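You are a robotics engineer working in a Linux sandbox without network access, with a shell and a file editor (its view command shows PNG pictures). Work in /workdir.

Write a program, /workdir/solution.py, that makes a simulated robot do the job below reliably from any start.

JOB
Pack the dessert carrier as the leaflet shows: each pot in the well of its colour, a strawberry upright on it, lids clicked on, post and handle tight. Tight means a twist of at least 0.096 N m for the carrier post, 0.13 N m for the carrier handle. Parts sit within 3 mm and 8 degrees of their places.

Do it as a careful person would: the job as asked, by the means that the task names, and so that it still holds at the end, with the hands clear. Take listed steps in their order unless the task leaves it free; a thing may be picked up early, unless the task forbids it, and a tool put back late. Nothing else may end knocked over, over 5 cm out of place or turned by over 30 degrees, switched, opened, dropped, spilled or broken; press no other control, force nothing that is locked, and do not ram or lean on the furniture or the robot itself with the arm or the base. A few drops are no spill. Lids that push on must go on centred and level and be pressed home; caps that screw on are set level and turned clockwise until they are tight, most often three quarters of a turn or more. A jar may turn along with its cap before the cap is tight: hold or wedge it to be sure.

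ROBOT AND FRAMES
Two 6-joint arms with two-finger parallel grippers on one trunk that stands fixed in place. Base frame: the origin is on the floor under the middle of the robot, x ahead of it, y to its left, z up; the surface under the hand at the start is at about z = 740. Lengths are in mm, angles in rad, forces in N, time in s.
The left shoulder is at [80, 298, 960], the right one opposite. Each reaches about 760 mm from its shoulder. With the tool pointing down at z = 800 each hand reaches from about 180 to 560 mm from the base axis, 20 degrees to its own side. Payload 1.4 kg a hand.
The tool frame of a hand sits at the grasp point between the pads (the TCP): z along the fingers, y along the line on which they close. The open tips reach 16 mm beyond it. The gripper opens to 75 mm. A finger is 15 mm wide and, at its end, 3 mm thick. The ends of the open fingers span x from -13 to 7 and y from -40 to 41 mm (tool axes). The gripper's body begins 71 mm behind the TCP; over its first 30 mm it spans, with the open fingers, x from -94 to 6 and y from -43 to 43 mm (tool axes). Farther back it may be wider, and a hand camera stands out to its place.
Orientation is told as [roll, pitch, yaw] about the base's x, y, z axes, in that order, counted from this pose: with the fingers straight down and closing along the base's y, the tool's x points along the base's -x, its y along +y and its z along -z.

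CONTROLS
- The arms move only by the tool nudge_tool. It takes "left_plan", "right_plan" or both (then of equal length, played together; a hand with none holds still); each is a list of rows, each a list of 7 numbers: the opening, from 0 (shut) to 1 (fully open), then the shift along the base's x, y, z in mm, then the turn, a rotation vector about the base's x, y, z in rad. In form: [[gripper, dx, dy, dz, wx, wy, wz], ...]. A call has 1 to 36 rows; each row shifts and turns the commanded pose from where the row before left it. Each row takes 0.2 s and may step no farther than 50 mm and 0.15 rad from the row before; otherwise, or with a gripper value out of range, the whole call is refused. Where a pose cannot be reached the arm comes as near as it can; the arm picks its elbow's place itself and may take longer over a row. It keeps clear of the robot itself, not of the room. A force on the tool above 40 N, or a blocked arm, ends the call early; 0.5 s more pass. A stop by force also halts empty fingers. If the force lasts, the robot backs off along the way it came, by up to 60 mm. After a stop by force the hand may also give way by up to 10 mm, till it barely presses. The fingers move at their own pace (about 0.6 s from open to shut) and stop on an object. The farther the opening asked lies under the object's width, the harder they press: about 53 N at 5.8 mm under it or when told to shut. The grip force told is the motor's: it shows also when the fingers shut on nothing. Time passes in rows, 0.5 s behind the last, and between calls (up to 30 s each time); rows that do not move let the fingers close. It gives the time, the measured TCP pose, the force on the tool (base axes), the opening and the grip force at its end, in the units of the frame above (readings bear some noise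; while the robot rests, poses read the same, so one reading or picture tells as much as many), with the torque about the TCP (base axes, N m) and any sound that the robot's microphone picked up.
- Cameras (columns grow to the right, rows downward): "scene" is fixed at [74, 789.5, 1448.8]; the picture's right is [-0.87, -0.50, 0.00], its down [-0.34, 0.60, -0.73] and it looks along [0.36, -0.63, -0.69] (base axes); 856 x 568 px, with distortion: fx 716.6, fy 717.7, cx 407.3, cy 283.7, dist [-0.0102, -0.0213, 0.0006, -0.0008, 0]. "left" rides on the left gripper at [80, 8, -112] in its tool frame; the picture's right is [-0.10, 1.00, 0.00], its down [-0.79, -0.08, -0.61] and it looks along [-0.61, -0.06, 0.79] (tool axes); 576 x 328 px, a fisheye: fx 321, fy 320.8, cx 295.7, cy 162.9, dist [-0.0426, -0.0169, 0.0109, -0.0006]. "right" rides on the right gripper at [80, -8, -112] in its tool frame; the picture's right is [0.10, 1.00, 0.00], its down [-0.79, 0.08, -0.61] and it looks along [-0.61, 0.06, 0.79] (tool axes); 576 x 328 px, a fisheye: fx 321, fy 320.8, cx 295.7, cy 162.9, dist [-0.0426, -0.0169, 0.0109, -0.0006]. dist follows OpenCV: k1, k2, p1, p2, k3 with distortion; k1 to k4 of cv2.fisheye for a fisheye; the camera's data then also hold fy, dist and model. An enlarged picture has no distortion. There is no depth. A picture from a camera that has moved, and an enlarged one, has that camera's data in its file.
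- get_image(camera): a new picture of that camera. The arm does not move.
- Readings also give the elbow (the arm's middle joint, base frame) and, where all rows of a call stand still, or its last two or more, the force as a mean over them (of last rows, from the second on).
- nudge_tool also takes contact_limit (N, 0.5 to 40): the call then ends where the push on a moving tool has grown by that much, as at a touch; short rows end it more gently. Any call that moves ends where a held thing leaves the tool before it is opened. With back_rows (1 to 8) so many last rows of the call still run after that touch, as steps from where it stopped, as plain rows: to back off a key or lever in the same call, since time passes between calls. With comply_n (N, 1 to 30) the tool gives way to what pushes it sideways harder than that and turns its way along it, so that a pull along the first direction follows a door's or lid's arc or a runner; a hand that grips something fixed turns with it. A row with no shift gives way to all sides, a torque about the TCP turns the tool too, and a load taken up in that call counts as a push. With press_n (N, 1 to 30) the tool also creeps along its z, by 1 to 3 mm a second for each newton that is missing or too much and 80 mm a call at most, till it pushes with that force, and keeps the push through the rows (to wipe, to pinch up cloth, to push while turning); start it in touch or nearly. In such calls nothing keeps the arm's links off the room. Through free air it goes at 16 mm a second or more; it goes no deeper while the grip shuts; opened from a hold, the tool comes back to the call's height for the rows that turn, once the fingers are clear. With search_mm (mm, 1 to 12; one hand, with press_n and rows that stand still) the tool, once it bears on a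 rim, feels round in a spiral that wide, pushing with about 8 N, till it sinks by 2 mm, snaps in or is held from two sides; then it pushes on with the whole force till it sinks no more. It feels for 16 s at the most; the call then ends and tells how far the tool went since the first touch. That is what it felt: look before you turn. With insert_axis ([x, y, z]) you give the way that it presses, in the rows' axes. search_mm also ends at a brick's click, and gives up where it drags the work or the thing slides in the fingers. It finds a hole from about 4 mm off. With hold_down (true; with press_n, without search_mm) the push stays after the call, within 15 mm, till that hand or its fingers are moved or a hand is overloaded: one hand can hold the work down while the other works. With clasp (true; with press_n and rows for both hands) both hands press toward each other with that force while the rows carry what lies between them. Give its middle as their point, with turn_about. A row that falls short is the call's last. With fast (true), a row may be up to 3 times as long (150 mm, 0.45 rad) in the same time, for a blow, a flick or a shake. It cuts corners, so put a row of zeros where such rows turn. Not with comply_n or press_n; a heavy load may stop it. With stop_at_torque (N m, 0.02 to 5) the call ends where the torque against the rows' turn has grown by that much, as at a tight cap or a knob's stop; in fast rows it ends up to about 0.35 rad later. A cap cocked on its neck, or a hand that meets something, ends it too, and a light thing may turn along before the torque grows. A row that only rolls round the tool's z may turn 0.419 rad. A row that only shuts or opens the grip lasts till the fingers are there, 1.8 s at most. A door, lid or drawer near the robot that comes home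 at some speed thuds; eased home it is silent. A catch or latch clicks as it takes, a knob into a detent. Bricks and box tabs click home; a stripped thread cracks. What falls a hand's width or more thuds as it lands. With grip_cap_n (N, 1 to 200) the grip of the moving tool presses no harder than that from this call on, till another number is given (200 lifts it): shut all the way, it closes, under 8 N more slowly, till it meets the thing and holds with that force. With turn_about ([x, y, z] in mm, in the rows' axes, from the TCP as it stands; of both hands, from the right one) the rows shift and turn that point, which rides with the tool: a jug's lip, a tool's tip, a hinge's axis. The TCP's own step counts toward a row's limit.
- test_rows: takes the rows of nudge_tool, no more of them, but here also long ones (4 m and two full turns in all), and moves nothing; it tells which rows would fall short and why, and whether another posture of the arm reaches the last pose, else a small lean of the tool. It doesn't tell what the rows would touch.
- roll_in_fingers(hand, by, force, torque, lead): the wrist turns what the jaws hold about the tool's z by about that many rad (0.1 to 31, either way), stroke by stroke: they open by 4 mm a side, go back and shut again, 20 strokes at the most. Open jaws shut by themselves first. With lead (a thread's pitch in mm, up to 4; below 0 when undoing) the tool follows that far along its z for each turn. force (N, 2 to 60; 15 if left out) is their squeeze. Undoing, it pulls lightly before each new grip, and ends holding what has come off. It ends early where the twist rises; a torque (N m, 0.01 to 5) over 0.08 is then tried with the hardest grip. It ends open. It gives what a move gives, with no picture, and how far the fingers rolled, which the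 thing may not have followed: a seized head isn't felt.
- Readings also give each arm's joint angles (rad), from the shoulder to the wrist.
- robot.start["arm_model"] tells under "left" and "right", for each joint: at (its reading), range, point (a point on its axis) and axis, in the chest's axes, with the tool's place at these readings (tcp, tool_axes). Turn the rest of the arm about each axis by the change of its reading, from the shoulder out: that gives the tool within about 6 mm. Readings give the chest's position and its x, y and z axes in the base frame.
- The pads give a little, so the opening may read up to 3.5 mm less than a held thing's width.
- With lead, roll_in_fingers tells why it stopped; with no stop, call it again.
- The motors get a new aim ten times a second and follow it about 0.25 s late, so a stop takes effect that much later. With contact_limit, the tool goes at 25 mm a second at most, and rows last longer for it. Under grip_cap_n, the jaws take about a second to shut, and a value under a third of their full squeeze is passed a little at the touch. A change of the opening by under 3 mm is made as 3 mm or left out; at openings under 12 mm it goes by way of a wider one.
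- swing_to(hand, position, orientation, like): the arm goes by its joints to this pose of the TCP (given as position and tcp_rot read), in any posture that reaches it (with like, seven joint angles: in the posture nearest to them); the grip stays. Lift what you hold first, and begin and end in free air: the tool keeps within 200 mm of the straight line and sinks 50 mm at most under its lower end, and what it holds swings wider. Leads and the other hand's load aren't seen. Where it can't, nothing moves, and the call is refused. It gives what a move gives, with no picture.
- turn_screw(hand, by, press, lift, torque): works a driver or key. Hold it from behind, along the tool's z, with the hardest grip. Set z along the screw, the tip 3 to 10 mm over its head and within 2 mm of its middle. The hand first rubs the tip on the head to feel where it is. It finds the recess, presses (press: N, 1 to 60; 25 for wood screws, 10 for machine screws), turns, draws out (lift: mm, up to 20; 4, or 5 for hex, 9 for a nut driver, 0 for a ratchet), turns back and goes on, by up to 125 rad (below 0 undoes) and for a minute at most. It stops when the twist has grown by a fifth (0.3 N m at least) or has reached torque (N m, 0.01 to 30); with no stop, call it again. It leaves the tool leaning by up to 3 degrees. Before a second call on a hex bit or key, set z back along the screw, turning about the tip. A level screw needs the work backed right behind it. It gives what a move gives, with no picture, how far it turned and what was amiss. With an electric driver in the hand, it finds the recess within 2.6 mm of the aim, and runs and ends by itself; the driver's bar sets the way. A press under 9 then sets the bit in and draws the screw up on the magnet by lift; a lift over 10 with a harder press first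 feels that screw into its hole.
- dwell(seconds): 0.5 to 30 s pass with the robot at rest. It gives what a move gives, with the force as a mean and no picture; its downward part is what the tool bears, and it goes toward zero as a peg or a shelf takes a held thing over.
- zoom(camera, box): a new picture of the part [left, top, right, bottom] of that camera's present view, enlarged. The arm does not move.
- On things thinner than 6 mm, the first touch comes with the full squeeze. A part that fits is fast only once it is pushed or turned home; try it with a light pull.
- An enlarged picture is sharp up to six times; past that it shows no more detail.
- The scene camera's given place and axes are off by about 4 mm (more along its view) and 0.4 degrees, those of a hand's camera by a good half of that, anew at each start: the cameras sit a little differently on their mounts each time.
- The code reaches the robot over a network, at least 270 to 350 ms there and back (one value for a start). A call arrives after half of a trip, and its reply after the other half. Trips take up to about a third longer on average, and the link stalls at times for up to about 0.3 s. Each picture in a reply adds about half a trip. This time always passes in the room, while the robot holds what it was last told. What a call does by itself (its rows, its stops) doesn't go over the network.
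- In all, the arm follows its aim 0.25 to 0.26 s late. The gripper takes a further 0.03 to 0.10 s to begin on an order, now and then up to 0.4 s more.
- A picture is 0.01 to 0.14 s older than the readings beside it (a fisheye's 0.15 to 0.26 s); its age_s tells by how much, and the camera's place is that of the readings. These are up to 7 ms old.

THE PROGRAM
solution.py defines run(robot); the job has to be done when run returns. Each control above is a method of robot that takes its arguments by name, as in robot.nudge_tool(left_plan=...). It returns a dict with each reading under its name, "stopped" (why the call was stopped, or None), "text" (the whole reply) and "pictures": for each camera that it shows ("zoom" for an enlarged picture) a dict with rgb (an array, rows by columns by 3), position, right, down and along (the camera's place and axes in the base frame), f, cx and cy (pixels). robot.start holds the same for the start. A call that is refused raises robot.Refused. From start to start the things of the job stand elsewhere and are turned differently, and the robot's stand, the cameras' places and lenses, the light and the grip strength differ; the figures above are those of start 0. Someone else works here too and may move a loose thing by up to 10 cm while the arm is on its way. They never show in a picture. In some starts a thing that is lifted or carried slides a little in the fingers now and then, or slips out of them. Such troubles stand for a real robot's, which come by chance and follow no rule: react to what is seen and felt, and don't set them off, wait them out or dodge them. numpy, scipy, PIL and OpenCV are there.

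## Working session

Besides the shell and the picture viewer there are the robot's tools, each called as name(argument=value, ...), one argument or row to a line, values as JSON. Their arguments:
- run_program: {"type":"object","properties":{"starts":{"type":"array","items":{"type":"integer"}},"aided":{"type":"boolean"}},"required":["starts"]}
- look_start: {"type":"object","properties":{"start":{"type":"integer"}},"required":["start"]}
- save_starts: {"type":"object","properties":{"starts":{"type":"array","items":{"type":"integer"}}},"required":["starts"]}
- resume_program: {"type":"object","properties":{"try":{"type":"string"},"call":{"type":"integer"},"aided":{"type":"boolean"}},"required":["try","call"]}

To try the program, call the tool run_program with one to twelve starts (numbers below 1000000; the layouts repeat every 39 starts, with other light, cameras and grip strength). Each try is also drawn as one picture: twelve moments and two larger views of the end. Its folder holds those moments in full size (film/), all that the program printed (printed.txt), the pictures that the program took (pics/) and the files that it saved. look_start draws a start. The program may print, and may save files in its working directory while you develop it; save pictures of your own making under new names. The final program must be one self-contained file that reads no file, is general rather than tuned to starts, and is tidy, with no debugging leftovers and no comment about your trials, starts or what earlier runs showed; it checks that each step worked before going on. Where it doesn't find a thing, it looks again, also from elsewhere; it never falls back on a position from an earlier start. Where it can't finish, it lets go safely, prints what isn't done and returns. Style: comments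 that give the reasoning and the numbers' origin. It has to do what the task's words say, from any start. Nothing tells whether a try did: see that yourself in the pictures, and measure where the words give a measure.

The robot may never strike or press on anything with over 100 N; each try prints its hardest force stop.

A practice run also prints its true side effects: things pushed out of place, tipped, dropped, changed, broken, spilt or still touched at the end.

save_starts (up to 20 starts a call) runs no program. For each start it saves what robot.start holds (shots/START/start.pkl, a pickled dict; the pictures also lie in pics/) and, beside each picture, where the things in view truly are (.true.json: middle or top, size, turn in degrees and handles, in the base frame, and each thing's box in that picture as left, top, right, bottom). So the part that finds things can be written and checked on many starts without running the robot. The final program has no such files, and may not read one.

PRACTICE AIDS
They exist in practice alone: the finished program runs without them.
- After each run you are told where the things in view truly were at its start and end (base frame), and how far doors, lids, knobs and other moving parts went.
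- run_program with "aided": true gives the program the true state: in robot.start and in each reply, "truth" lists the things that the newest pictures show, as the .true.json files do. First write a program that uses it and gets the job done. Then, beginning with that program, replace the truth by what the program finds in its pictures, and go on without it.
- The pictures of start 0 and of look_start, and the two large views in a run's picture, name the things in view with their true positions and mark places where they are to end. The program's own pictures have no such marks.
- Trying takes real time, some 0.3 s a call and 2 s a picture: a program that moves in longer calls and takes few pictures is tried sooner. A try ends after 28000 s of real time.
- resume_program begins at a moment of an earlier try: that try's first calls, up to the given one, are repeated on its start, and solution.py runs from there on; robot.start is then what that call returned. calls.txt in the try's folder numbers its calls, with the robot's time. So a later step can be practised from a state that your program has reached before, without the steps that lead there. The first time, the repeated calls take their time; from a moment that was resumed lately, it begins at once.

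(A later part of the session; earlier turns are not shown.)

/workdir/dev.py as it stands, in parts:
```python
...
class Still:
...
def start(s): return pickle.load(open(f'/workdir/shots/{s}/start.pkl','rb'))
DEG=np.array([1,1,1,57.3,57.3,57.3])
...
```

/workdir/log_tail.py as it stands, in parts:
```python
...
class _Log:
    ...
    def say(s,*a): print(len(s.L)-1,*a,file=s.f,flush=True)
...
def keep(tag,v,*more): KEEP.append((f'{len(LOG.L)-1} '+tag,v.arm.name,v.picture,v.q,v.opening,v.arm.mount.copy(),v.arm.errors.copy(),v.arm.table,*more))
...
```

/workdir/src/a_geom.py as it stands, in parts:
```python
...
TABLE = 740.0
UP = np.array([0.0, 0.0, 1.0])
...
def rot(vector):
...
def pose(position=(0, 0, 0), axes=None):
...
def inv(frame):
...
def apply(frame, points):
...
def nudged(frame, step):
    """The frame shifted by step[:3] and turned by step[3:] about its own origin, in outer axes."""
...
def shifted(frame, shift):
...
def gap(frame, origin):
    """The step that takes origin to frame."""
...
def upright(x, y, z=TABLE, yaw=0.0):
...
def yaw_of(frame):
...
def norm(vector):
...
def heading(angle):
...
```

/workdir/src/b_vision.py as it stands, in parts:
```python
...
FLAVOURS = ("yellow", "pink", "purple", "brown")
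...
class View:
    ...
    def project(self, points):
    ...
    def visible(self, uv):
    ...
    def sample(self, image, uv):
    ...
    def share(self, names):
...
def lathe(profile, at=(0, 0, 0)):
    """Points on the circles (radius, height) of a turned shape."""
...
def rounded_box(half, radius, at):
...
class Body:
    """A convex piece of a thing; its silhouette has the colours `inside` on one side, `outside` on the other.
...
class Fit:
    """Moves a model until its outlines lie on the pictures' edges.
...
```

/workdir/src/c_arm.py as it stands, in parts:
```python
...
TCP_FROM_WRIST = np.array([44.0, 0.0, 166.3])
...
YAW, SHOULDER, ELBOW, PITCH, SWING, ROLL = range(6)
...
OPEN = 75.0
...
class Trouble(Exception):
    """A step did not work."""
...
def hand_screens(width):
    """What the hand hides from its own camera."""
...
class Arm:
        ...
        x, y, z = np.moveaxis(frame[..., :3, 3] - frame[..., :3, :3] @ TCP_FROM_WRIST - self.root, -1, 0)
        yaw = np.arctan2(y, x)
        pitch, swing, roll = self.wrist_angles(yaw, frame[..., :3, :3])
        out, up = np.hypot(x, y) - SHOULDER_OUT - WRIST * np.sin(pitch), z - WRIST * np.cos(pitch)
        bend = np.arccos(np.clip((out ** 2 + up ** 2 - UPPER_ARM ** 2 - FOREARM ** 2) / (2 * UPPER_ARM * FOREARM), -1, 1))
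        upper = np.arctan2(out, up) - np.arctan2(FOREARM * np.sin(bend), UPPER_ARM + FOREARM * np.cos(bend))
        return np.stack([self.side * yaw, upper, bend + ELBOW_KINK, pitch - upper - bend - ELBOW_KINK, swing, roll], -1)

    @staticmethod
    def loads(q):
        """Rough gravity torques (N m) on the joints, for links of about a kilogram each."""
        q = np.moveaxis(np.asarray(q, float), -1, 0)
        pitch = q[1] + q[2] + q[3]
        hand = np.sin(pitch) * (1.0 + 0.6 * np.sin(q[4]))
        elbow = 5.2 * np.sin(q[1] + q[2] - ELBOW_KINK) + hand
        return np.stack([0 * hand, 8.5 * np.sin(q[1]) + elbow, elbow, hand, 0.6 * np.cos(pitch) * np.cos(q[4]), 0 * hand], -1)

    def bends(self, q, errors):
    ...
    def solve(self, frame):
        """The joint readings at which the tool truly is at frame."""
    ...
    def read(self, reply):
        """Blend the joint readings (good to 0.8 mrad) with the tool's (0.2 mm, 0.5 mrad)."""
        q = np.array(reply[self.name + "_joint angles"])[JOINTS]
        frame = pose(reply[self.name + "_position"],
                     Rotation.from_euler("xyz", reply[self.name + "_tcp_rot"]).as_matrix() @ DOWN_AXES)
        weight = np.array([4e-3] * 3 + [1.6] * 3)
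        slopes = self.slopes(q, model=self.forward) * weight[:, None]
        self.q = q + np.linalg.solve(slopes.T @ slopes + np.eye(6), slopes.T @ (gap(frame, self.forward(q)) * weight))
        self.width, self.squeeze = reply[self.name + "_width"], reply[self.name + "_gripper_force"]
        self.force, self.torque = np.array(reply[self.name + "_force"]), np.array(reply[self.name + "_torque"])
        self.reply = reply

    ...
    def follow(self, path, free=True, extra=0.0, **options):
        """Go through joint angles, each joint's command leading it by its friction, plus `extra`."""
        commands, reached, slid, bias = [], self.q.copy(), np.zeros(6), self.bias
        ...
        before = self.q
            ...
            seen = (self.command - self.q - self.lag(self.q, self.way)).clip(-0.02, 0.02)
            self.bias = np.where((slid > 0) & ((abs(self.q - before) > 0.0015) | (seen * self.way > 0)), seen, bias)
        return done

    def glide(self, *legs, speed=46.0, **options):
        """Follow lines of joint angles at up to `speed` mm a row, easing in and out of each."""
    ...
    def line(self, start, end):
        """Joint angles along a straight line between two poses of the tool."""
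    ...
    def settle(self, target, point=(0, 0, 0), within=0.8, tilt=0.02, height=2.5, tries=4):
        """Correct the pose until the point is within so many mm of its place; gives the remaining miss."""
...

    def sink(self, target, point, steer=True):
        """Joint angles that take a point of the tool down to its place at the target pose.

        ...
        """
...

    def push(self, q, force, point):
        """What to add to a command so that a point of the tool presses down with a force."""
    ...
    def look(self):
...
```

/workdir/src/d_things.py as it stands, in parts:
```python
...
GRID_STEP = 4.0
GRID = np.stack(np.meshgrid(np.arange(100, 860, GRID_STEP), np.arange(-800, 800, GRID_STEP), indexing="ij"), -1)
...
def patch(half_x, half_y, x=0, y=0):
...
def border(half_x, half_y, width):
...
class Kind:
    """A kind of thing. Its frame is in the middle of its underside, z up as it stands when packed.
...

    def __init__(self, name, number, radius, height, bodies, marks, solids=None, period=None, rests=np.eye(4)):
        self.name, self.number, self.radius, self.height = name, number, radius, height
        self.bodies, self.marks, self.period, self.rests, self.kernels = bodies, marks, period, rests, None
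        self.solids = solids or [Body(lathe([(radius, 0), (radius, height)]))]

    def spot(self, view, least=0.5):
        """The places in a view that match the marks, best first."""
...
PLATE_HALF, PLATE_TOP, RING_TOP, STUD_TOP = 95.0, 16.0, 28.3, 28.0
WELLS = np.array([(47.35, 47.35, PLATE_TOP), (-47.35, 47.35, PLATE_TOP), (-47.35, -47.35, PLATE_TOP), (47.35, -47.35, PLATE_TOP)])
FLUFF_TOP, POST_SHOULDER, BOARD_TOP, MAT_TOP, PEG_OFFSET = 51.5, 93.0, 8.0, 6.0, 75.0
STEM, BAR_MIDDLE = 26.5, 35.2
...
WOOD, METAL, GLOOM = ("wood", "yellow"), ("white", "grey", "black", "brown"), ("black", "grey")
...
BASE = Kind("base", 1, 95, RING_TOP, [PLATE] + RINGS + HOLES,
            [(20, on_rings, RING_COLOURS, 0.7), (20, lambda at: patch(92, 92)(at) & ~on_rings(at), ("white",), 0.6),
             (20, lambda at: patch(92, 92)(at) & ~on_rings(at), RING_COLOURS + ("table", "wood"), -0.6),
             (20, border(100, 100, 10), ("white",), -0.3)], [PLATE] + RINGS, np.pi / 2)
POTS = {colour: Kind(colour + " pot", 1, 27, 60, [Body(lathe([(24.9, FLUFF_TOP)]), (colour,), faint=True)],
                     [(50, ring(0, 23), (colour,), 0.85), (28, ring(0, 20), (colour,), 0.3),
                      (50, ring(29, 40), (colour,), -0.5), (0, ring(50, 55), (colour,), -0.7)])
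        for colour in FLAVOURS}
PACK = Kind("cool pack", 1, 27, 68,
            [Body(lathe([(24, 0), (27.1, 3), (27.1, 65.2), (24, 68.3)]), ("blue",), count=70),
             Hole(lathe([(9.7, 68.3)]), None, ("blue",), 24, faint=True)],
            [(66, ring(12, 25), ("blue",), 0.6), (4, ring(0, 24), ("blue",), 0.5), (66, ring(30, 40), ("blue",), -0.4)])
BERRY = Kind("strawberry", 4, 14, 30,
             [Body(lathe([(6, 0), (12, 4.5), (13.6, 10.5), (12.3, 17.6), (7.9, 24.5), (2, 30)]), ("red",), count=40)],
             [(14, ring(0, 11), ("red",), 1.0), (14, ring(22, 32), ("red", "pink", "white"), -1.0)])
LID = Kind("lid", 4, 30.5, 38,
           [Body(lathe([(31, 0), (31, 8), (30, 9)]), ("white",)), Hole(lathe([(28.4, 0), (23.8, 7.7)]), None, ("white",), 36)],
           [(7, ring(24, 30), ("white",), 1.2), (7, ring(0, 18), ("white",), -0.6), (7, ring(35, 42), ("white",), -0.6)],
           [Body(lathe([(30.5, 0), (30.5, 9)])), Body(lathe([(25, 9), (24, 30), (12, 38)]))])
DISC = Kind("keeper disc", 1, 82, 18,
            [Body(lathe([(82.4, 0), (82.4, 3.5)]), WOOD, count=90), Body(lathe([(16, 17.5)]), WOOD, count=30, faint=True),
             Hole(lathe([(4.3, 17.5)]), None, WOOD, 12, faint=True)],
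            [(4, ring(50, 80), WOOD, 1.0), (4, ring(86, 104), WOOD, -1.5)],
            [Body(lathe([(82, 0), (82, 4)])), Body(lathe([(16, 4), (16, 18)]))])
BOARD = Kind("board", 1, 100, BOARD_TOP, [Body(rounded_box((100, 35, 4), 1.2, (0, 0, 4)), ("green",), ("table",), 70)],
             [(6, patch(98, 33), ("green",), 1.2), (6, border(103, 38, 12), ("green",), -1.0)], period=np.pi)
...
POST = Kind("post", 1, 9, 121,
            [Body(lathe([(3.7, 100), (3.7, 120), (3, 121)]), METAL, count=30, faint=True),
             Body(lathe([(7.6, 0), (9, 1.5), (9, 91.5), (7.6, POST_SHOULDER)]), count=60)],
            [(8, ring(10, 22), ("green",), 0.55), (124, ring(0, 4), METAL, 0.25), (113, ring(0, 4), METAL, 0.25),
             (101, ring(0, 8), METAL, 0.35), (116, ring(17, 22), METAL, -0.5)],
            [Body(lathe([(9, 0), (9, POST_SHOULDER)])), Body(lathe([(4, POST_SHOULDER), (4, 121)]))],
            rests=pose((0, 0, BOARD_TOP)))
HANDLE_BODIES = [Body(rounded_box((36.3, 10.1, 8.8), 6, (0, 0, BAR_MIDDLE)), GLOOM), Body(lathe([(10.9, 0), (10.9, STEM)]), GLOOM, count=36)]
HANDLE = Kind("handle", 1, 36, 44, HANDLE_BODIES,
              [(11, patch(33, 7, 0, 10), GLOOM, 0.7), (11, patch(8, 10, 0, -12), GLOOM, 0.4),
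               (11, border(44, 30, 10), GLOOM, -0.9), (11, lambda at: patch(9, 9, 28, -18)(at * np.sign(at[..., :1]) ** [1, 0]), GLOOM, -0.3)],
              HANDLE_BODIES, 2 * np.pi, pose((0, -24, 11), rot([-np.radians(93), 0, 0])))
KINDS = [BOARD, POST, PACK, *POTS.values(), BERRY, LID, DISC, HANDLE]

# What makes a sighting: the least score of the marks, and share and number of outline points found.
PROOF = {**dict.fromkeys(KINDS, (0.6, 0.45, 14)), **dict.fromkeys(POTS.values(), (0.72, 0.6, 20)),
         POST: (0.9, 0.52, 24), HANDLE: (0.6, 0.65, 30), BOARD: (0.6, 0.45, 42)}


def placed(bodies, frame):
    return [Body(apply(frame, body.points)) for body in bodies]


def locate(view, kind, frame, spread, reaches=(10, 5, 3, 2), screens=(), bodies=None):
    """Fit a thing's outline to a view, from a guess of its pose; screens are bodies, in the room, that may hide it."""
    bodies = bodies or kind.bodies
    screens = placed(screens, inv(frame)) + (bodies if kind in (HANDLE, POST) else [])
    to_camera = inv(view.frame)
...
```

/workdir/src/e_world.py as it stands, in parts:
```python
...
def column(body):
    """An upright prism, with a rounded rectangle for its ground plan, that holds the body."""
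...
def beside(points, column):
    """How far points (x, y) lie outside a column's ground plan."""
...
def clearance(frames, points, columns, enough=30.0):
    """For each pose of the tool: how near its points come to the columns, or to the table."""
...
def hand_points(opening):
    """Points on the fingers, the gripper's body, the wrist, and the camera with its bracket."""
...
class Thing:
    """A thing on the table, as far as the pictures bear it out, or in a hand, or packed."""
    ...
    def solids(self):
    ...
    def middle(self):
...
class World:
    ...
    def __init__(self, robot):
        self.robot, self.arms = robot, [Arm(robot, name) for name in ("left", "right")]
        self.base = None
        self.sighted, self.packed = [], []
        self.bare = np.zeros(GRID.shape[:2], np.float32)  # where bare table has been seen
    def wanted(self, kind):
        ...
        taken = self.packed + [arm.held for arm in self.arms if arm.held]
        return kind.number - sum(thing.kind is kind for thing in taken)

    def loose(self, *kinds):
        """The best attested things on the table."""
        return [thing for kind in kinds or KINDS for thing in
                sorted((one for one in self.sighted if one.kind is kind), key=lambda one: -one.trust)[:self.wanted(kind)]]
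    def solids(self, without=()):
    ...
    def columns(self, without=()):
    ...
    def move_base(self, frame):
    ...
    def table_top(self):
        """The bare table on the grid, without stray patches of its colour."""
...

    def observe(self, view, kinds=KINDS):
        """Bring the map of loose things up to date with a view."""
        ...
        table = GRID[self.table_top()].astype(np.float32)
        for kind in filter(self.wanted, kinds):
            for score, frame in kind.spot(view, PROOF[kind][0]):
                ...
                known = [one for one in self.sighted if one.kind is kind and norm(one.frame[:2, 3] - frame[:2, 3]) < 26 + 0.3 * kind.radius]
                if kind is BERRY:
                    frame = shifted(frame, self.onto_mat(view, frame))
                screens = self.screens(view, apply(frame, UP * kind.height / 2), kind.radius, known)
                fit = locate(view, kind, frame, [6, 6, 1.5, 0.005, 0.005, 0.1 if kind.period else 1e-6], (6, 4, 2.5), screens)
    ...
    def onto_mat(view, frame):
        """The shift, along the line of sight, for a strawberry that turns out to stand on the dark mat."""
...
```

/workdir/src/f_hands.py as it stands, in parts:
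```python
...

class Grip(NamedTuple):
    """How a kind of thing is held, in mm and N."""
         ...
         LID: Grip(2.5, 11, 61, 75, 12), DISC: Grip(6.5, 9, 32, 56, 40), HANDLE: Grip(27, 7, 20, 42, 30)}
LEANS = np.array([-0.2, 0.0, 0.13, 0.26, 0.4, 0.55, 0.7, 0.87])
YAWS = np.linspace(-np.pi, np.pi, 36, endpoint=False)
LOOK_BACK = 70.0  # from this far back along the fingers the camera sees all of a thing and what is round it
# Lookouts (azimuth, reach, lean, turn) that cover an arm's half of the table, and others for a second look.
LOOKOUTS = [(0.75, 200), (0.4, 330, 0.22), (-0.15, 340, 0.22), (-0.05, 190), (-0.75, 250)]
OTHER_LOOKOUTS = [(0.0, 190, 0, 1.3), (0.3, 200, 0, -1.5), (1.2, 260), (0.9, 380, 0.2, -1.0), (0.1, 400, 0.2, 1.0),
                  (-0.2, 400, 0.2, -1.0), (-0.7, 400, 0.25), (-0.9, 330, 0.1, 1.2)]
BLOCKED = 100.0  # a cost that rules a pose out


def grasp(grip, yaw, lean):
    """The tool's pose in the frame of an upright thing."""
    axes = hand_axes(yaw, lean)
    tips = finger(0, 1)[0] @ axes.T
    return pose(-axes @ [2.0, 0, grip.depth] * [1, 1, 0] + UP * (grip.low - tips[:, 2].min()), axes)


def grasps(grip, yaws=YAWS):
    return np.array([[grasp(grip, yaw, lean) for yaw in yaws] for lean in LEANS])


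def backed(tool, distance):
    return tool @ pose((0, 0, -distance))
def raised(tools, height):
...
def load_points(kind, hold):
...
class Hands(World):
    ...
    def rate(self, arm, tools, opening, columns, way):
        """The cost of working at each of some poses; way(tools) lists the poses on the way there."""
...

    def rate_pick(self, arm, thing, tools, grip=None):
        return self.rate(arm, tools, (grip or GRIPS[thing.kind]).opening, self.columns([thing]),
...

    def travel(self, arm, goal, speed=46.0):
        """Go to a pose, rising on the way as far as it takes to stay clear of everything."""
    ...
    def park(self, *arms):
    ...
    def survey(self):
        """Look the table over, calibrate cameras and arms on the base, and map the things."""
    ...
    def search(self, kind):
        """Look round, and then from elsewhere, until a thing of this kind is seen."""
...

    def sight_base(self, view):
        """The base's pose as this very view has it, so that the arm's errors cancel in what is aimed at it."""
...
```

View /workdir/v/a.png

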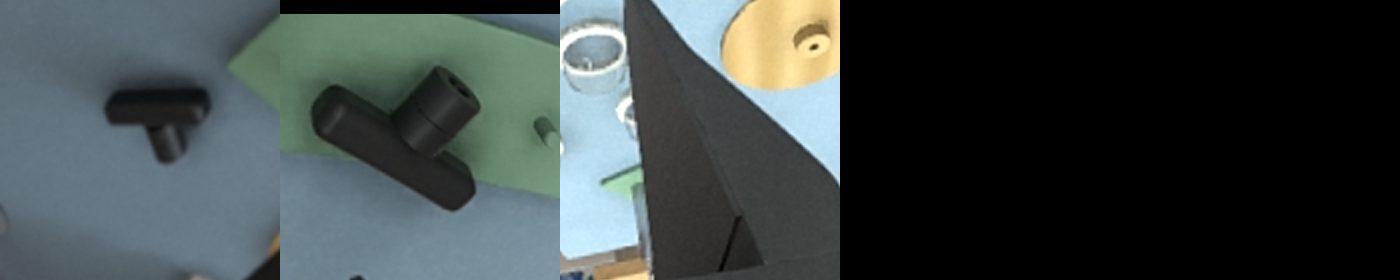

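```bash
cd /workdir && python3 - <<'E'
import re
def sub(path, old, new, count=1):
    s=open(path).read()
    assert s.count(old)>=1, (path, old)
    open(path,'w').write(s.replace(old,new,count))
def between(path, a, b, new):
    s=open(path).read(); i=s.index(a); j=s.index(b,i) if b else len(s)
    open(path,'w').write(s[:i]+new+s[j:])
open('ed.py','w').write('''def sub(path, old, new):
    path='/workdir/src/'+path if not path.startswith('/') else path
    s=open(path).read()
    assert s.count(old)==1, (path, s.count(old), old)
    open(path,'w').write(s.replace(old,new))
def between(path, a, b, new):
    path='/workdir/src/'+path if not path.startswith('/') else path
    s=open(path).read(); i=s.index(a); j=s.index(b,i) if b else len(s)
    open(path,'w').write(s[:i]+new+s[j:])
''')
A='src/c_arm.py'
sub(A,'''        self.force, self.torque = np.array(reply[self.name + "_force"]), np.array(reply[self.name + "_torque"])
''','''        self.force = np.array(reply.get(self.name + "_mean force", reply[self.name + "_force"]))
        self.torque = np.array(reply[self.name + "_torque"])
''')
between(A,'    def sink(self','    def push(self','''    def dipped(self, point, height):
        """The joint angles at which the shoulder alone has brought a point of the tool to a height."""
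        q = self.q.copy()
        for _ in range(3):
            q[SHOULDER] += (height - apply(self.tool(q), point)[2]) / self.slopes(q, point)[2, SHOULDER]
        return q

    def aim(self, point, goal, within):
        """Steer with the wrist until the shoulder alone will bring a point of the tool down onto a goal.

        Every joint that slides stops a millimetre or so off, so the last move is left to a single one.
        """
        for left in range(6, -1, -1):
            low = self.dipped(point, goal[2])
            miss, slopes = (goal - apply(self.tool(low), point))[:2], self.slopes(low, point)
            say("aim", miss)  # DEV
            if norm(miss) < within * (1.5 if left < 3 else 1) or not left:
                return
            wrist = slopes[:, [PITCH, SWING]]
            step = np.linalg.solve((wrist - np.outer(slopes[:, SHOULDER], wrist[2] / slopes[2, SHOULDER]))[:2], miss)
            q = self.q.copy()
            q[[PITCH, SWING]] += step * (abs(step) > 0.35 * abs(step).max())
            self.follow([q])

    def dip(self, point, height, force=0.0):
        """Bring a point of the tool to a height with the shoulder alone, or press with a force short of it."""
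        q = self.dipped(point, height)
        path = np.linspace(self.q, q, 4)[1:]
        return self.follow(path, not force, np.outer([0, 0.5, 1], self.push(q, force, point)))

    def sunk(self, point, goal):
        """Joint angles that take a point of the tool down to a goal; the wrist steers, so no great joint turns back."""
        q = self.q.copy()
        for _ in range(3):
            miss, slopes = goal - apply(self.tool(q), point), self.slopes(q, point)
            q += np.linalg.solve(slopes, [0, 0, miss[2], 0, 0, 0]) * [0, 1, 1, 1, 0, 0]
            q[[PITCH, SWING]] += np.linalg.solve(slopes[:2, [PITCH, SWING]], miss[:2])
        return q

''')
sub(A,"self.bias = np.where((slid > 0) & ((abs(self.q - before) > 0.0015) | (seen * self.way > 0)), seen, bias)",
"""# Half of a slid joint's lag beyond the model is chance; that of a stuck joint is all real.
            stuck = abs(self.q - before) < 0.0015
            self.bias = np.where(slid > 0, np.where(stuck, np.where(seen * self.way > 0, seen, bias), (seen + bias) / 2), bias)""")

D='src/d_things.py'
between(D,'HANDLE_BODIES = ','def placed','''HANDLE_BODIES = [Body(rounded_box((36.3, 10.1, 8.8), 6, (0, 0, BAR_MIDDLE)), GLOOM),
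                 Body(lathe([(10.9, 0), (10.9, STEM)]), GLOOM, count=36)]
HANDLE = Kind("handle", 1, 36, 44, HANDLE_BODIES,
              [(40, patch(33, 7), GLOOM, 1.0), (40, border(42, 26, 10), GLOOM, -0.7)], HANDLE_BODIES, np.pi)
# A lying handle's frame is under the middle of its bar; its thicker stem tips it by 3 degrees.
HANDLE_LYING = pose((0, -35, 11), rot([-np.radians(93), 0, 0]))
LAID_BODIES = [Body(apply(HANDLE_LYING, body.points), GLOOM, count=body.count) for body in HANDLE_BODIES]
LAID_HANDLE = Kind("handle", 1, 36, 22, LAID_BODIES,
                   [(11, patch(33, 7, 0, 10), GLOOM, 0.7), (11, patch(8, 10, 0, -12), GLOOM, 0.4),
                    (11, border(44, 30, 10), GLOOM, -0.9),
                    (11, lambda at: patch(9, 9, 28, -18)(at) | patch(9, 9, -28, -18)(at), GLOOM, -0.3)],
                   LAID_BODIES, 2 * np.pi, pose((0, 11, 0)))
KINDS = [BOARD, POST, PACK, *POTS.values(), BERRY, LID, DISC, LAID_HANDLE]

# What makes a sighting: the least score of the marks, and share and number of outline points found.
PROOF = {**dict.fromkeys(KINDS, (0.6, 0.45, 14)), **dict.fromkeys(POTS.values(), (0.72, 0.6, 20)),
         POST: (0.9, 0.52, 24), HANDLE: (0.6, 0.6, 30), LAID_HANDLE: (0.6, 0.65, 30), BOARD: (0.6, 0.45, 42)}


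''')
between(D,'def locate',None,'''def locate(view, kind, frame, spread, reaches=(10, 5, 3, 2), screens=()):
    """Fit a thing's outline to a view, from a guess of its pose; screens are bodies, in the room, that may hide it."""
    screens = placed(screens, inv(frame)) + kind.own_screens
    to_camera = inv(view.frame)
    fit = Fit(lambda x: [(view, to_camera @ nudged(frame, x), kind.bodies, screens)], np.zeros(6), spread, reaches)
    fit.frame = nudged(frame, fit.x)
    return fit

''')
sub(D,'''solids=None, period=None, rests=np.eye(4)):''','''solids=None, period=None, rests=np.eye(4), stacked=False):''')
sub(D,'''        self.solids = solids or [Body(lathe([(radius, 0), (radius, height)]))]
''','''        self.solids = solids or [Body(lathe([(radius, 0), (radius, height)]))]
        self.own_screens = bodies if stacked else []
''')
sub(D,"rests=pose((0, 0, BOARD_TOP)))","rests=pose((0, 0, BOARD_TOP)), stacked=True)")
sub(D,"HANDLE_BODIES, np.pi)","HANDLE_BODIES, np.pi, stacked=True)")
sub(D,"2 * np.pi, pose((0, 11, 0)))","2 * np.pi, pose((0, 11, 0)), stacked=True)")

W='src/e_world.py'
sub(W,"        self.base = None\n","        self.base, self.kinds = None, list(KINDS)\n")
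sub(W,"sum(thing.kind is kind for thing in taken)","sum(thing.kind.name == kind.name for thing in taken)")
sub(W,"for kind in kinds or KINDS for thing","for kind in kinds or self.kinds for thing")
sub(W,"def observe(self, view, kinds=KINDS):","def observe(self, view):")
sub(W,"for kind in filter(self.wanted, kinds):","for kind in filter(self.wanted, self.kinds):")
sub(W,'''                if kind is BERRY:
                    frame = shifted(frame, self.onto_mat(view, frame))
''','''                frame = self.supported(view, kind, frame)
''')
between(W,"    @staticmethod\n    def onto_mat",None,'''    def supported(self, view, kind, frame):
        """A spotted thing's pose, drawn up the line of sight if it turns out to rest on the slate or the board."""
        ray = view.frame[:3, 3] - frame[:3, 3]
        if kind is BERRY:
            higher = shifted(frame, ray * MAT_TOP / ray[2])
            uv = view.project(higher[:3, 3] + lathe([(18, 0)]))
            dark, table = (view.sample(view.share(names), uv).mean() for names in (GLOOM, ("table",)))
            return higher if dark > table else frame
        if kind is LAID_HANDLE:
            higher = shifted(frame, ray * BOARD_TOP / ray[2])
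            weight = apply(higher, (0, -7, 0))[:2]
            return higher if any(beside(weight, column(board.solids()[0])) < 0 for board in self.loose(BOARD)) else frame
        return frame

''')

H='src/f_hands.py'
between(H,'class Grip(','LOOK_BACK = ','''LEANS = np.array([-0.2, 0.0, 0.13, 0.26, 0.4, 0.55, 0.7, 0.87])
YAWS = np.linspace(0, 2 * np.pi, 36, endpoint=False)


class Grip(NamedTuple):
    """How a kind of thing is held, in mm and N."""
    low: float      # the finger tips' height over its underside
    depth: float    # the tool's z at which its axis crosses the pads
    width: float
    opening: float  # of the fingers on their way to it
    force: float
    yaws: tuple = tuple(YAWS)
    aside: float = 0.0  # from its axis to the pads, away from the camera


GRIPS = {BASE: Grip(18.5, 10, 8, 30, 200), POST: Grip(70, 3, 18, 44, 30), PACK: Grip(51, 4, 54, 75, 30),
         **dict.fromkeys(POTS.values(), Grip(32, 4, 54, 75, 20)), BERRY: Grip(6, 10, 27, 48, 4),
         LID: Grip(2.5, 11, 61, 75, 12), DISC: Grip(6.5, 9, 32, 56, 40),
         HANDLE: Grip(27, 7, 20, 42, 40, (0, np.pi)), LAID_HANDLE: Grip(3, 8, 17.5, 38, 40, (0, np.pi), 26)}
# Where to try next when a part does not go into its hole: each try covers about 1.3 mm round itself.
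PECKS = [np.zeros(3)] + [radius * heading((k + radius / 4) * np.pi / 3) for radius in (2.0, 3.8) for k in range(6)]
''')
sub(H,"UP * (grip.low - tips[:, 2].min()), axes)","UP * (grip.low - tips[:, 2].min()) + grip.aside * heading(yaw), axes)")
sub(H,"def grasps(grip, yaws=YAWS):","def grasps(grip, yaws):")
between(H,"    def rate_pick","    def travel",'''    def rate_pick(self, arm, thing, tools):
        return self.rate(arm, tools, GRIPS[thing.kind].opening, self.columns([thing]),
                         lambda t: [backed(t, LOOK_BACK / 2), backed(t, LOOK_BACK), raised(t, 35)])

    def rate_put(self, arm, kind, target, tools, entry):
        """What is already in the same well lies between the fingers, and is no obstacle."""
        under = [thing for thing in self.packed if norm(thing.seat[:2, 3]) > 20 > norm((thing.frame - target)[:2, 3])]
        return self.rate(arm, tools, GRIPS[kind].width + 9, self.columns(under),
                         lambda t: [backed(t, 25), backed(t, 50), raised(t, entry / 2), raised(t, entry + 14)])

''')
between(H,"    def sight_base",None,'''    def sight_base(self, view, unsure=None):
        """The base's pose as this very view has it, so that the arm's errors cancel in what is aimed at it."""
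        parts, to_camera, guess = [], inv(view.frame), self.base.frame
        for thing in [self.base] + [thing for thing in self.packed if thing is not unsure]:
            # Whatever stands on the base and overlaps it in the picture is in front of it.
            point = thing.middle() if thing is not self.base else 2 * guess[:3, 3] - view.frame[:3, 3]
            screens = self.screens(view, point, 1.5 * thing.kind.radius, [thing, self.base])
            parts.append((inv(guess) @ thing.frame, thing.kind.bodies, placed(screens, inv(thing.frame)) + thing.kind.own_screens))
        fit = Fit(lambda x: [(view, to_camera @ nudged(guess, x) @ seat, *rest) for seat, *rest in parts],
                  np.zeros(6), [4, 4, 3, 0.008, 0.008, 0.03])
        frame = nudged(guess, fit.x)
        say("base", round(fit.support, 2), fit.count, fit.x * DEG, np.sqrt(np.diag(fit.cover)) * DEG)  # DEV
        keep("base", view, frame, [(t.kind.name, t.seat) for t in self.packed], view.arm.held and (view.arm.held.kind.name, view.arm.held.hold), fit.seen)  # DEV
        if fit.support < 0.4 or fit.count < 30:
            raise Trouble("the carrier base is not where it was")
        self.move_base(upright(*frame[:2, 3], yaw=yaw_of(frame)))
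        return frame

    def sight_held(self, view):
        """Measure how the thing sits in the hand: the pads centre it, but it may shift and tip between them."""
        thing, to_camera = view.arm.held, inv(view.arm.mount)

        def hold(x):
            return nudged(pose(), x) @ thing.hold

        fit = Fit(lambda x: [(view, to_camera @ hold(x), thing.kind.bodies, thing.kind.own_screens)], np.zeros(6),
                  [2, 0.6, 2, 0.01, 0.03, 0.01])
        say("held", thing.kind.name, round(fit.support, 2), fit.count, fit.x * DEG, np.sqrt(np.diag(fit.cover)) * DEG)  # DEV
        keep("held " + thing.kind.name, view, hold(fit.x), fit.seen)  # DEV
        if fit.support > 0.4:
            thing.hold = hold(fit.x)

    # -- taking and putting

    def take(self, arm, thing, shape):
        """Take hold of a thing at the tool pose `shape` in its frame; False if it is not where it was thought."""
        self.use(arm)
        arm.opening = GRIPS[thing.kind].opening
        planned = thing.frame
        self.travel(arm, backed(planned @ shape, LOOK_BACK))
        view = arm.look()
        keep("hover " + thing.kind.name, view, thing.frame)  # DEV
        if thing is self.base or thing in self.packed:
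            self.sight_base(view, thing)
        else:
            self.observe(view)
            if thing.view is not view:
                self.sighted = [one for one in self.sighted if one is not thing]
                return False
            thing.frame = thing.latest
        say("hover", thing.kind.name, gap(thing.frame, planned) * DEG)  # DEV
        if norm(gap(thing.frame, planned)[:2]) > 12:
            return False
        if not self.reach_for(arm, thing, shape, [3, 3, 2, 0.005, 0.005, 0.03 if thing.kind.period else 1e-6]):
            self.move(arm, backed(thing.frame @ shape, LOOK_BACK), 20)
            return False
        self.sighted = [one for one in self.sighted if one is not thing]
        return True

    def reach_for(self, arm, thing, shape, spread, screens=()):
        """Close in on a thing, with a last look from just in front of it, and shut the fingers on it."""
        self.move(arm, backed(thing.frame @ shape, 24), 20)
        view = arm.look()
        screens = [*screens, *self.screens(view, thing.middle(), thing.kind.radius, [thing, self.base])]
        fit = locate(view, thing.kind, thing.frame, spread, (8, 4, 2.5, 2), screens)
        keep("near " + thing.kind.name, view, fit.frame, fit.seen)  # DEV
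        say("near", round(fit.support, 2), fit.count, fit.x * DEG)  # DEV
        if fit.support < 0.35:
            return False
        thing.frame, grip = fit.frame, GRIPS[thing.kind]
        if grip.opening - grip.width < 18:
            arm.settle(backed(thing.frame @ shape, 18), within=1.5, tilt=0.03, height=4)
        self.move(arm, thing.frame @ shape, 12)
        miss = arm.settle(thing.frame @ shape, within=1.5, tilt=0.03, height=1.2)
        arm.rest()
        arm.grip(0, grip.force)
        thing.hold = inv(arm.tool()) @ thing.frame
        off = apply(thing.hold, UP * (grip.low + 5))[1]
        say("grip", thing.kind.name, arm.width, arm.squeeze, round(off, 1), miss * DEG)  # DEV
        if not -7 < arm.width - grip.width < 4:
            arm.grip(grip.opening)
            return False
        thing.hold[1, 3] -= off  # the pads have centred it
        arm.held = thing
        return True

    def move(self, arm, goal, speed):
        if not arm.glide(arm.line(arm.tool(), goal), speed=speed):
            raise Trouble(f"the {arm.name} arm was stopped: {arm.reply['stopped']}")

    def lift(self, arm, height=35):
        self.move(arm, raised(arm.tool(), height), 12)
        self.check_hold(arm)

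    @staticmethod
    def check_hold(arm):
        if arm.width < GRIPS[arm.held.kind].width - 7:
            raise Trouble(f"the {arm.held.kind.name} slipped out")

    @staticmethod
    def put_poses(thing, target, yaws=YAWS):
        return np.array([target @ upright(0, 0, 0, yaw) @ inv(thing.hold) for yaw in yaws])

    @staticmethod
    def height_over(arm, target):
        return (arm.tool() @ arm.held.hold)[2, 3] - target[2, 3]

    def lower(self, arm, target, entry=0.0, within=2.0):
        """Set the held thing down at a pose; `entry` mm above it, it has to find a hole to within so many mm."""
        point, place = arm.held.hold[:3, 3], target[:3, 3]
        self.move(arm, raised(target @ inv(arm.held.hold), entry + 6), 14)
        for offset in PECKS:
            arm.aim(point, place + offset + UP * entry, within)
            if not arm.dip(point, place[2] + max(entry - 6, -0.5), TOUCH):
                raise Trouble(f"the {arm.held.kind.name} met something on its way down")
            say("dip", offset[:2], gap(arm.tool() @ arm.held.hold, target) * DEG, arm.force)  # DEV
            # Hanging on the rim it reads up to 2.5 mm lower than it is, as the fingers and the links give.
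            if not entry or self.height_over(arm, target) < entry - 3.8:
                break
            arm.dip(point, place[2] + entry + 5)
        else:
            raise Trouble(f"the {arm.held.kind.name} does not go into its place")
        if entry > 6:
            heights = np.linspace(self.height_over(arm, target), -0.5, int(entry / 6) + 3)[1:]
            path = np.array([arm.sunk(point, place + UP * height) for height in heights])
            if not arm.follow(path, False, arm.push(path[-1], TOUCH, point)):
                raise Trouble(f"the {arm.held.kind.name} met something on its way down")
            say("lower", gap(arm.tool() @ arm.held.hold, target) * DEG, arm.force)  # DEV
        self.check_hold(arm)

    def let_go(self, arm, back=50):
        thing, arm.held = arm.held, None
        thing.frame = arm.tool() @ thing.hold
        arm.rest()
        arm.grip(min(arm.width + (8 if thing.kind is BERRY else 12), OPEN))
        self.move(arm, backed(arm.tool(), back), 16)
        return thing

    def free_places(self, radius, avoid=()):
        """Grid points where the table is bare and nothing stands within a radius."""
        free = cv2.distanceTransform(self.table_top().astype(np.uint8), cv2.DIST_L2, 5) * GRID_STEP > radius + 6
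        for one in self.columns() + list(avoid):
            free &= beside(GRID, one) > radius + 24
        return GRID[free]

    def put_down(self, arm, towards=None, avoid=()):
        """Set the held thing on a free part of the table, within easy reach of an arm."""
        thing = arm.held
        places = self.free_places(thing.kind.radius, avoid)
        reach = [norm(places - one.root[:2]) for one in (arm, towards or arm)]
        cost = abs(reach[1] - 380) + 2 * np.maximum(reach[0] - 480, 0) + 0.2 * norm(places - arm.tool()[:2, 3])
        shapes = grasps(GRIPS[thing.kind], GRIPS[thing.kind].yaws[::1 + 2 * (not thing.kind.period)])
        while len(places):
            target = upright(*places[cost.argmin()])
            rates = self.rate_put(arm, thing.kind, target, self.put_poses(thing, target), 10)
            for k in np.argsort(rates)[:9 if thing.kind.period else 1]:
                frame = target @ upright(0, 0, 0, YAWS[k])
                if rates[k] < 2.5 and self.rate_pick(towards or arm, thing, frame @ shapes).min() < 2.5:
                    self.travel(arm, raised(frame @ inv(thing.hold), 22))
                    self.check_hold(arm)
                    self.sight_held(arm.look())
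                    self.lower(arm, frame)
                    self.let_go(arm)
                    thing.frame, thing.trust, thing.doubt = upright(*thing.frame[:2, 3], yaw=yaw_of(thing.frame)), 2.5, 3
                    self.sighted.append(thing)
                    return
            far = norm(places - target[:2, 3]) > 35
            places, cost = places[far], cost[far]
        raise Trouble(f"there is no room to put the {thing.kind.name} down")

    def fetch(self, kind, uses, among=None):
        """Pick up a thing of a kind; uses[arm, lean] is the cost of the work that it is wanted for.

        What the fit arm can't pick up is first brought within its reach by the other.
        """
        shapes, uses = grasps(GRIPS[kind], GRIPS[kind].yaws), uses + 8 * (LEANS - 0.26) ** 2
        for _ in range(8):
            self.search(kind)
            plans = []
            for thing in filter(among, self.loose(kind)):
                for arm, use in zip(self.arms, uses):
                    pick = self.rate_pick(arm, thing, thing.frame @ shapes)
                    for direct, rest in ((True, use), (False, 4 + uses.min() + (LEANS - 0.26) ** 2)):
                        cost = pick + rest[:, None]
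                        plans.append((cost.min(), direct, thing, arm, np.unravel_index(cost.argmin(), cost.shape)))
            if not plans:
                return None
            cost, direct, thing, arm, index = min(plans, key=lambda plan: plan[0])
            say("plan", kind.name, thing.frame[:3, 3], round(cost, 1), direct, arm.name, LEANS[index[0]], index[1])  # DEV
            if cost >= BLOCKED:
                raise Trouble(f"the {kind.name} is out of reach")
            if self.take(arm, thing, shapes[index]):
                self.lift(arm)
                if direct:
                    return arm
                self.put_down(arm, self.arms[uses.min(1).argmin()])
        raise Trouble(f"the {kind.name} could not be picked up")

''')
sub(H,"BLOCKED = 100.0  # a cost that rules a pose out\n","BLOCKED = 100.0  # a cost that rules a pose out\nTOUCH = 2.0  # N; enough to overcome the joints' uneven friction, and far under the 7 N that dents fruit\n")
E
cat > src/g_job.py <<'E'

# ------------------------------------------------------------------- the job

class Fitting(NamedTuple):
    """How a part goes on, in mm: its seat's height in the base's frame, and heights above that seat."""
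    seat: float
    clear: float   # to pass over what it goes onto
    entry: float   # where it meets the rim of its hole
    within: float  # how exactly it has to be aimed there


FITTINGS = {POST: Fitting(PLATE_TOP, 12, 12, 0.7), PACK: Fitting(PLATE_TOP, 121, POST_SHOULDER, 1.0),
            **dict.fromkeys(POTS.values(), Fitting(PLATE_TOP, 12.3, 9.4, 1.5)),
            BERRY: Fitting(PLATE_TOP + FLUFF_TOP, 8.5, 0, 0.9), LID: Fitting(PLATE_TOP + 55, 27, 0, 0.8),
            DISC: Fitting(PLATE_TOP + POST_SHOULDER, 28, 28, 0.7), HANDLE: Fitting(127, 10, 10, 0.7)}
TWIST = {POST: 0.17, HANDLE: 0.22}


def strokes(costs):
    """From the costs of the poses at YAWS: the cost and the angle of the best clockwise stroke from each."""
    worst = np.maximum.accumulate([np.roll(costs, k, axis=-1) for k in range(19)])[1:]
    scores = np.moveaxis(worst, 0, -1) + 0.3 * np.arange(17, -1, -1)
    return scores.min(-1), YAWS[scores.argmin(-1) + 1]


class Packer(Hands):
    """The steps of the leaflet."""

    def well_colours(self):
        """The colour of each well: the order of the four that the pictures bear out best."""
        votes = np.zeros((len(WELLS), len(FLAVOURS)))
        for view in self.views:
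            for k, well in enumerate(WELLS):
                uv = view.project(apply(self.base.frame, lathe([(31.5, 12)], well)))
                votes[k] += [(view.sample(view.share((colour,)), uv) * view.visible(uv)).sum() for colour in FLAVOURS]
        order = max(itertools.permutations(range(4)), key=lambda order: votes[range(4), order].sum())
        return [FLAVOURS[k] for k in order]

    def rate_seat(self, arm, kind, seat, tools):
        """The cost of putting a part on its seat from each of some poses, and of its first turn if it has a thread."""
        costs = self.rate_put(arm, kind, self.base.frame @ seat, tools, FITTINGS[kind].clear)
        return strokes(costs)[0] if kind in TWIST else costs

    def uses(self, kind, seat):
        tools = self.base.frame @ seat @ grasps(GRIPS[kind], YAWS)
        return np.array([self.rate_seat(arm, kind, seat, tools).min(1) for arm in self.arms])

    def present(self, arm, seat):
        """Bring the held part over its seat and measure both; gives the pose to put it in."""
        thing, target = arm.held, self.base.frame @ seat
        tools = self.put_poses(thing, target)
        costs = self.rate_seat(arm, thing.kind, seat, tools)
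        # Most of the base is in view when the camera looks inward over the well.
        costs += 0.01 * (tools[:, :2, 0] @ (self.base.frame - target)[:2, 3])
        say("put", round(costs.min(), 1), costs.argmin())  # DEV
        if costs.min() > BLOCKED - 1:
            raise Trouble(f"the place of the {thing.kind.name} is out of reach")
        hover = raised(tools[costs.argmin()], FITTINGS[thing.kind].clear + 16)
        self.travel(arm, self.overlooking(arm, hover, target))
        self.check_hold(arm)
        view = arm.look()
        self.sight_held(view)
        base = self.taught if thing.kind is DISC else self.sight_base(view)
        target = base @ seat @ upright(0, 0, 0, YAWS[costs.argmin()])
        hover = raised(target @ inv(thing.hold), FITTINGS[thing.kind].clear + 14)
        if norm(gap(hover, arm.tool())[:2]) > 4:
            self.move(arm, hover, 25)
        return target

    def overlooking(self, arm, tool, target):
        """The pose drawn back toward its camera's side until the camera sees the base under the target."""
        foot, back = np.r_[target[:2, 3], TABLE + PLATE_TOP], tool[:3, 0] * [1, 1, 0]
        for _ in range(10):
            _, down, along = apply(inv(tool @ arm.mount), foot)
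            further = shifted(tool, 10 * back / norm(back))
            if (down / along > -0.33 or arm.room(arm.solve(further)) < 0
                    or clearance(further, np.vstack([hand_points(OPEN), load_points(arm.held.kind, arm.held.hold)]), self.columns()) < 12):
                break
            tool = further
        return tool

    def release(self, arm, seat):
        """Let go of a part at its seat and measure where it has come to rest."""
        thing = self.let_go(arm, 60)
        thing.seat = seat @ upright(0, 0, 0, yaw_of(thing.frame) - yaw_of(self.base.frame))
        thing.frame = self.base.frame @ thing.seat
        if thing not in self.packed:
            self.packed.append(thing)
        view = arm.look()
        base = self.sight_base(view, thing)
        fit = locate(view, thing.kind, base @ thing.seat, [3, 3, 2, 0.01, 0.01, 0.05 if thing.kind.period else 1e-6], (8, 4, 2.5, 2),
                     self.screens(view, thing.middle(), thing.kind.radius, [thing, self.base]))
        say("CHECK", thing.kind.name, round(fit.support, 2), fit.count, gap(inv(base) @ fit.frame, thing.seat) * DEG)  # DEV
        keep("check " + thing.kind.name, view, fit.frame, fit.seen)  # DEV
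        return thing

    def put_in(self, kind, at=(0, 0)):
        fitting = FITTINGS[kind]
        seat = pose((*at[:2], fitting.seat))
        arm = self.fetch(kind, self.uses(kind, seat))
        if kind is DISC:
            self.taught = self.base.frame
        target = self.present(arm, seat)
        self.lower(arm, target, fitting.entry, fitting.within)
        if kind is LID:
            self.press(arm, target)
        if kind in TWIST:
            self.start_thread(arm, target)
        return self.release(arm, seat)

    def press(self, arm, target):
        point = arm.held.hold[:3, 3]
        for force in (5, 8, 11, 14, 18, 22, 26):
            q = arm.dipped(point, apply(arm.tool(), point)[2] - 1)
            arm.follow([q, q], False, arm.push(q, force, point))
            say("press", force, gap(arm.tool() @ arm.held.hold, target) * DEG, arm.force, arm.width)  # DEV
            if "click" in arm.reply["text"]:
                break

    def turn(self, arm, target, push):
        """Turn the held part clockwise as far as the arm goes; True if it has come tight."""
        thing = arm.held
        now = arm.tool() @ thing.hold
        target = pose((*target[:2, 3], now[2, 3] - 0.3), target[:3, :3]) @ upright(0, 0, 0, yaw_of(now) - yaw_of(target))
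        angle = strokes(self.rate(arm, self.put_poses(thing, target), GRIPS[thing.kind].width + 9, self.columns([thing]),
                                  lambda t: [backed(t, 25), backed(t, 60)]))[1][0]
        path = arm.solve(self.put_poses(thing, target, -np.linspace(0, angle, int(angle / 0.12) + 2)[1:]))
        done = arm.follow(path, False, [arm.push(q, push, thing.hold[:3, 3]) for q in path], stop_at_torque=TWIST[thing.kind])
        say("turn", round(np.degrees(angle)), done, gap(arm.tool() @ thing.hold, target) * DEG, arm.force, arm.torque, arm.width, arm.reply[arm.name + "_torque"], (arm.command - arm.q) * 1e3)  # DEV
        return not done

    def start_thread(self, arm, target):
        self.turn(arm, target, 4)
        before = self.height_over(arm, target)
        point = arm.held.hold[:3, 3]
        arm.follow([arm.dipped(point, target[2, 3] + before + 7)] * 2, False)
        say("pull", round(before, 1), round(self.height_over(arm, target), 1), arm.force)  # DEV
        if self.height_over(arm, target) > before + 4.5:
            raise Trouble(f"the {arm.held.kind.name} has not caught its thread")

    def tighten(self, thing):
        shapes, grip = grasps(GRIPS[thing.kind], YAWS), GRIPS[thing.kind]
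        for _ in range(24):
            tools = thing.frame @ shapes
            costs = np.array([strokes(self.rate_pick(arm, thing, tools))[0] for arm in self.arms])
            costs += 8 * (LEANS[:, None] - 0.26) ** 2 + BLOCKED * ~np.isin(YAWS, grip.yaws)
            k, *index = np.unravel_index(costs.argmin(), costs.shape)
            say("stroke", round(costs.min(), 1), k, LEANS[index[0]], index[1])  # DEV
            arm = self.arms[k]
            if not self.take(arm, thing, shapes[tuple(index)]):
                continue
            tight = self.turn(arm, thing.frame, TOUCH)
            self.let_go(arm, 40)
            thing.seat = pose(thing.seat[:3, 3]) @ upright(0, 0, 0, yaw_of(thing.frame) - yaw_of(self.base.frame))
            self.move_base(self.base.frame)
            if tight:
                self.tights = getattr(self, "tights", 0) + 1
                if self.tights % 2 == 0:
                    return

    def stand_handle(self):
        """The handle lies on its side. One hand holds it up by its bar's end, and the other takes it from the top."""
        giver = self.fetch(LAID_HANDLE, np.zeros((2, len(LEANS))))
        taker = self.arms[giver is self.arms[0]]
        self.sight_held(giver.look())
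        hold = giver.held.hold @ HANDLE_LYING
        # The taker's fingers widen away from its camera, so the camera goes to the giver's end of the bar.
        shape = grasp(GRIPS[HANDLE], np.pi * (inv(hold)[0, 3] > 0), 0.0)
        meeting = self.meeting({giver: inv(hold), taker: shape})
        self.travel(giver, meeting @ inv(hold))
        self.check_hold(giver)
        handle = Thing(HANDLE, giver.tool() @ hold, 0)
        taker.opening = GRIPS[HANDLE].opening
        self.travel(taker, backed(handle.frame @ shape, 140))
        self.move(taker, backed(handle.frame @ shape, LOOK_BACK), 25)
        fingers = placed(hand_screens(giver.width), giver.tool())
        view = taker.look()
        fit = locate(view, HANDLE, handle.frame, [4, 4, 4, 0.02, 0.02, 0.02], (14, 8, 4, 2), fingers)
        say("offer", round(fit.support, 2), fit.count, fit.x * DEG)  # DEV
        keep("offer", view, fit.frame, fit.seen)  # DEV
        handle.frame = fit.frame
        if not self.reach_for(taker, handle, shape, [2, 2, 2, 0.01, 0.01, 0.02], fingers):
            raise Trouble("the handle could not be passed from hand to hand")
        self.let_go(giver, 110)
        self.park(giver)
        self.kinds[self.kinds.index(LAID_HANDLE)] = HANDLE
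        self.put_down(taker, self.arms[self.uses(HANDLE, pose(UP * FITTINGS[HANDLE].seat)).min(1).argmin()])

    def meeting(self, shapes):
        """A pose in the air that both arms can hold, each from its own side."""
        axes = np.array([rot(yaw * UP) @ rot([roll, 0, 0]) @ rot([0, pitch, 0]) for yaw in YAWS[::2]
                         for roll in np.arange(-1.2, 1.3, 0.3) for pitch in (-0.5, -0.25, 0, 0.25, 0.5)])
        frames = np.array([pose((x, y, z), one) for x in (300, 360, 420) for y in (-80, 0, 80) for z in (950, 1000) for one in axes])
        room, apart = np.inf, 0
        for arm, shape in shapes.items():
            for back in (0, 140):
                room = np.minimum(room, arm.room(arm.solve(backed(frames @ shape, back))))
            apart = apart - arm.side * (frames @ shape @ pose(-TCP_FROM_WRIST))[:, 1, 3]
        score = np.minimum(room, 0.45) + np.minimum(apart - 200, 0) / 300 + 0.1 * frames[:, 2, 2]
        for k in np.argsort(-score)[:200]:
            if room[k] > 0 and all(clearance(frames[k] @ shape, hand_points(OPEN), self.columns()) > 29 for shape in shapes.values()):
                say("meeting", frames[k], room[k], apart[k])  # DEV
                return frames[k]
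        raise Trouble("the hands can't meet")
E
cat > ex9.py <<'E'


def run(robot):
    W=Packer(robot); W.survey(); colours=W.well_colours()
    W.tighten(W.put_in(POST))
    if robot.start['right_position'][0]*10%2<5:
        W.put_in(PACK)
        for c,w in zip(colours,WELLS): W.put_in(POTS[c],w)
        for w in WELLS: W.put_in(BERRY,w)
        for w in WELLS: W.put_in(LID,w)
    W.put_in(DISC); W.stand_handle(); W.tighten(W.put_in(HANDLE)); W.park(*W.arms)
E
cat > ex10.py <<'E'


def run(robot):
    W=Packer(robot); W.survey(); W.stand_handle()
    W.tighten(W.put_in(POST)); W.put_in(DISC); W.tighten(W.put_in(HANDLE)); W.park(*W.arms)
E
cat > t_meet.py <<'E'
exec(open('dev.py').read()); say=print; keep=lambda *a:0
W=Packer(Still(start(0)))
for gi in(0,1):
  for yaw in(0,np.pi):
    for lean in(0,.26,.55):
        hold=inv(grasp(GRIPS[LAID_HANDLE],yaw,lean))@HANDLE_LYING; shape=grasp(GRIPS[HANDLE], np.pi * (inv(hold)[0, 3] > 0), 0.0)
        g,t=W.arms[gi],W.arms[1-gi]; say=lambda *a:print(gi,round(yaw),lean,a[1][:3,3],a[1][:3,2],round(a[2],2),round(a[3]),end=' '); t0=time.time()
        M=W.meeting({g:inv(hold),t:shape}); print(g.solve(M@inv(hold)),t.solve(M@shape),round(time.time()-t0,1))
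E
python3 t_meet.py
```

```text
0 0 0 [300.   0. 950.] [-0.05 -0.69  0.72] 0.14 195 [ 1.22 -0.17  2.57 -0.25  1.84 -1.88] [0.57 0.05 1.92 0.65 0.99 0.19] 0.1
0 0 0.26 [300. -80. 950.] [-0.2  -0.51  0.84] 0.05 194 [ 1.21  0.1   2.52 -0.68  1.63 -1.97] [ 0.52 -0.14  1.99  0.82  1.23 -0.01] 0.1
0 0 0.55 [300.   0. 950.] [-0.02 -0.54  0.84] 0.02 170 [ 1.1  -0.19  2.64 -0.41  1.57 -1.86] [ 0.69  0.15  1.69  0.9   1.15 -0.19] 0.1
0 3 0 [300.   0. 950.] [-0.48 -0.69  0.55] 0.13 191 [0.68 0.26 1.65 0.74 1.02 0.31] [ 1.05 -0.43  2.69 -0.11  1.65 -1.89] 0.1
0 3 0.26 [300.   0. 950.] [-0.42 -0.43  0.8 ] 0.36 187 [0.54 0.18 1.98 0.27 0.64 0.45] [ 1.12 -0.2   2.21  0.51  1.76 -1.66] 0.1
0 3 0.55 [300.  80. 950.] [-0.49 -0.63  0.6 ] 0.45 207 [ 0.46 -0.17  2.26  0.26  0.92  0.35] [ 1.22 -0.06  2.32 -0.01  1.82 -1.57] 0.1
1 0 0 [300.   0. 950.] [-0.48  0.69  0.55] 0.13 191 [0.68 0.26 1.65 0.74 1.02 0.31] [ 1.05 -0.43  2.69 -0.11  1.65 -1.89] 0.1
1 0 0.26 [300.   0. 950.] [-0.42  0.43  0.8 ] 0.36 187 [0.54 0.18 1.98 0.27 0.64 0.45] [ 1.12 -0.2   2.21  0.51  1.76 -1.66] 0.1
1 0 0.55 [300. -80. 950.] [-0.49  0.63  0.6 ] 0.45 207 [ 0.46 -0.17  2.26  0.26  0.92  0.35] [ 1.22 -0.06  2.32 -0.01  1.82 -1.57] 0.1
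1 3 0 [300.   0. 950.] [-0.05  0.69  0.72] 0.14 195 [ 1.22 -0.17  2.57 -0.25  1.84 -1.88] [0.57 0.05 1.92 0.65 0.99 0.19] 0.1
1 3 0.26 [300.  80. 950.] [-0.2   0.51  0.84] 0.05 194 [ 1.21  0.1   2.52 -0.68  1.63 -1.97] [ 0.52 -0.14  1.99  0.82  1.23 -0.01] 0.1
1 3 0.55 [300.   0. 950.] [-0.02  0.54  0.84] 0.02 170 [ 1.1  -0.19  2.64 -0.41  1.57 -1.86] [ 0.69  0.15  1.69  0.9   1.15 -0.19] 0.1
```

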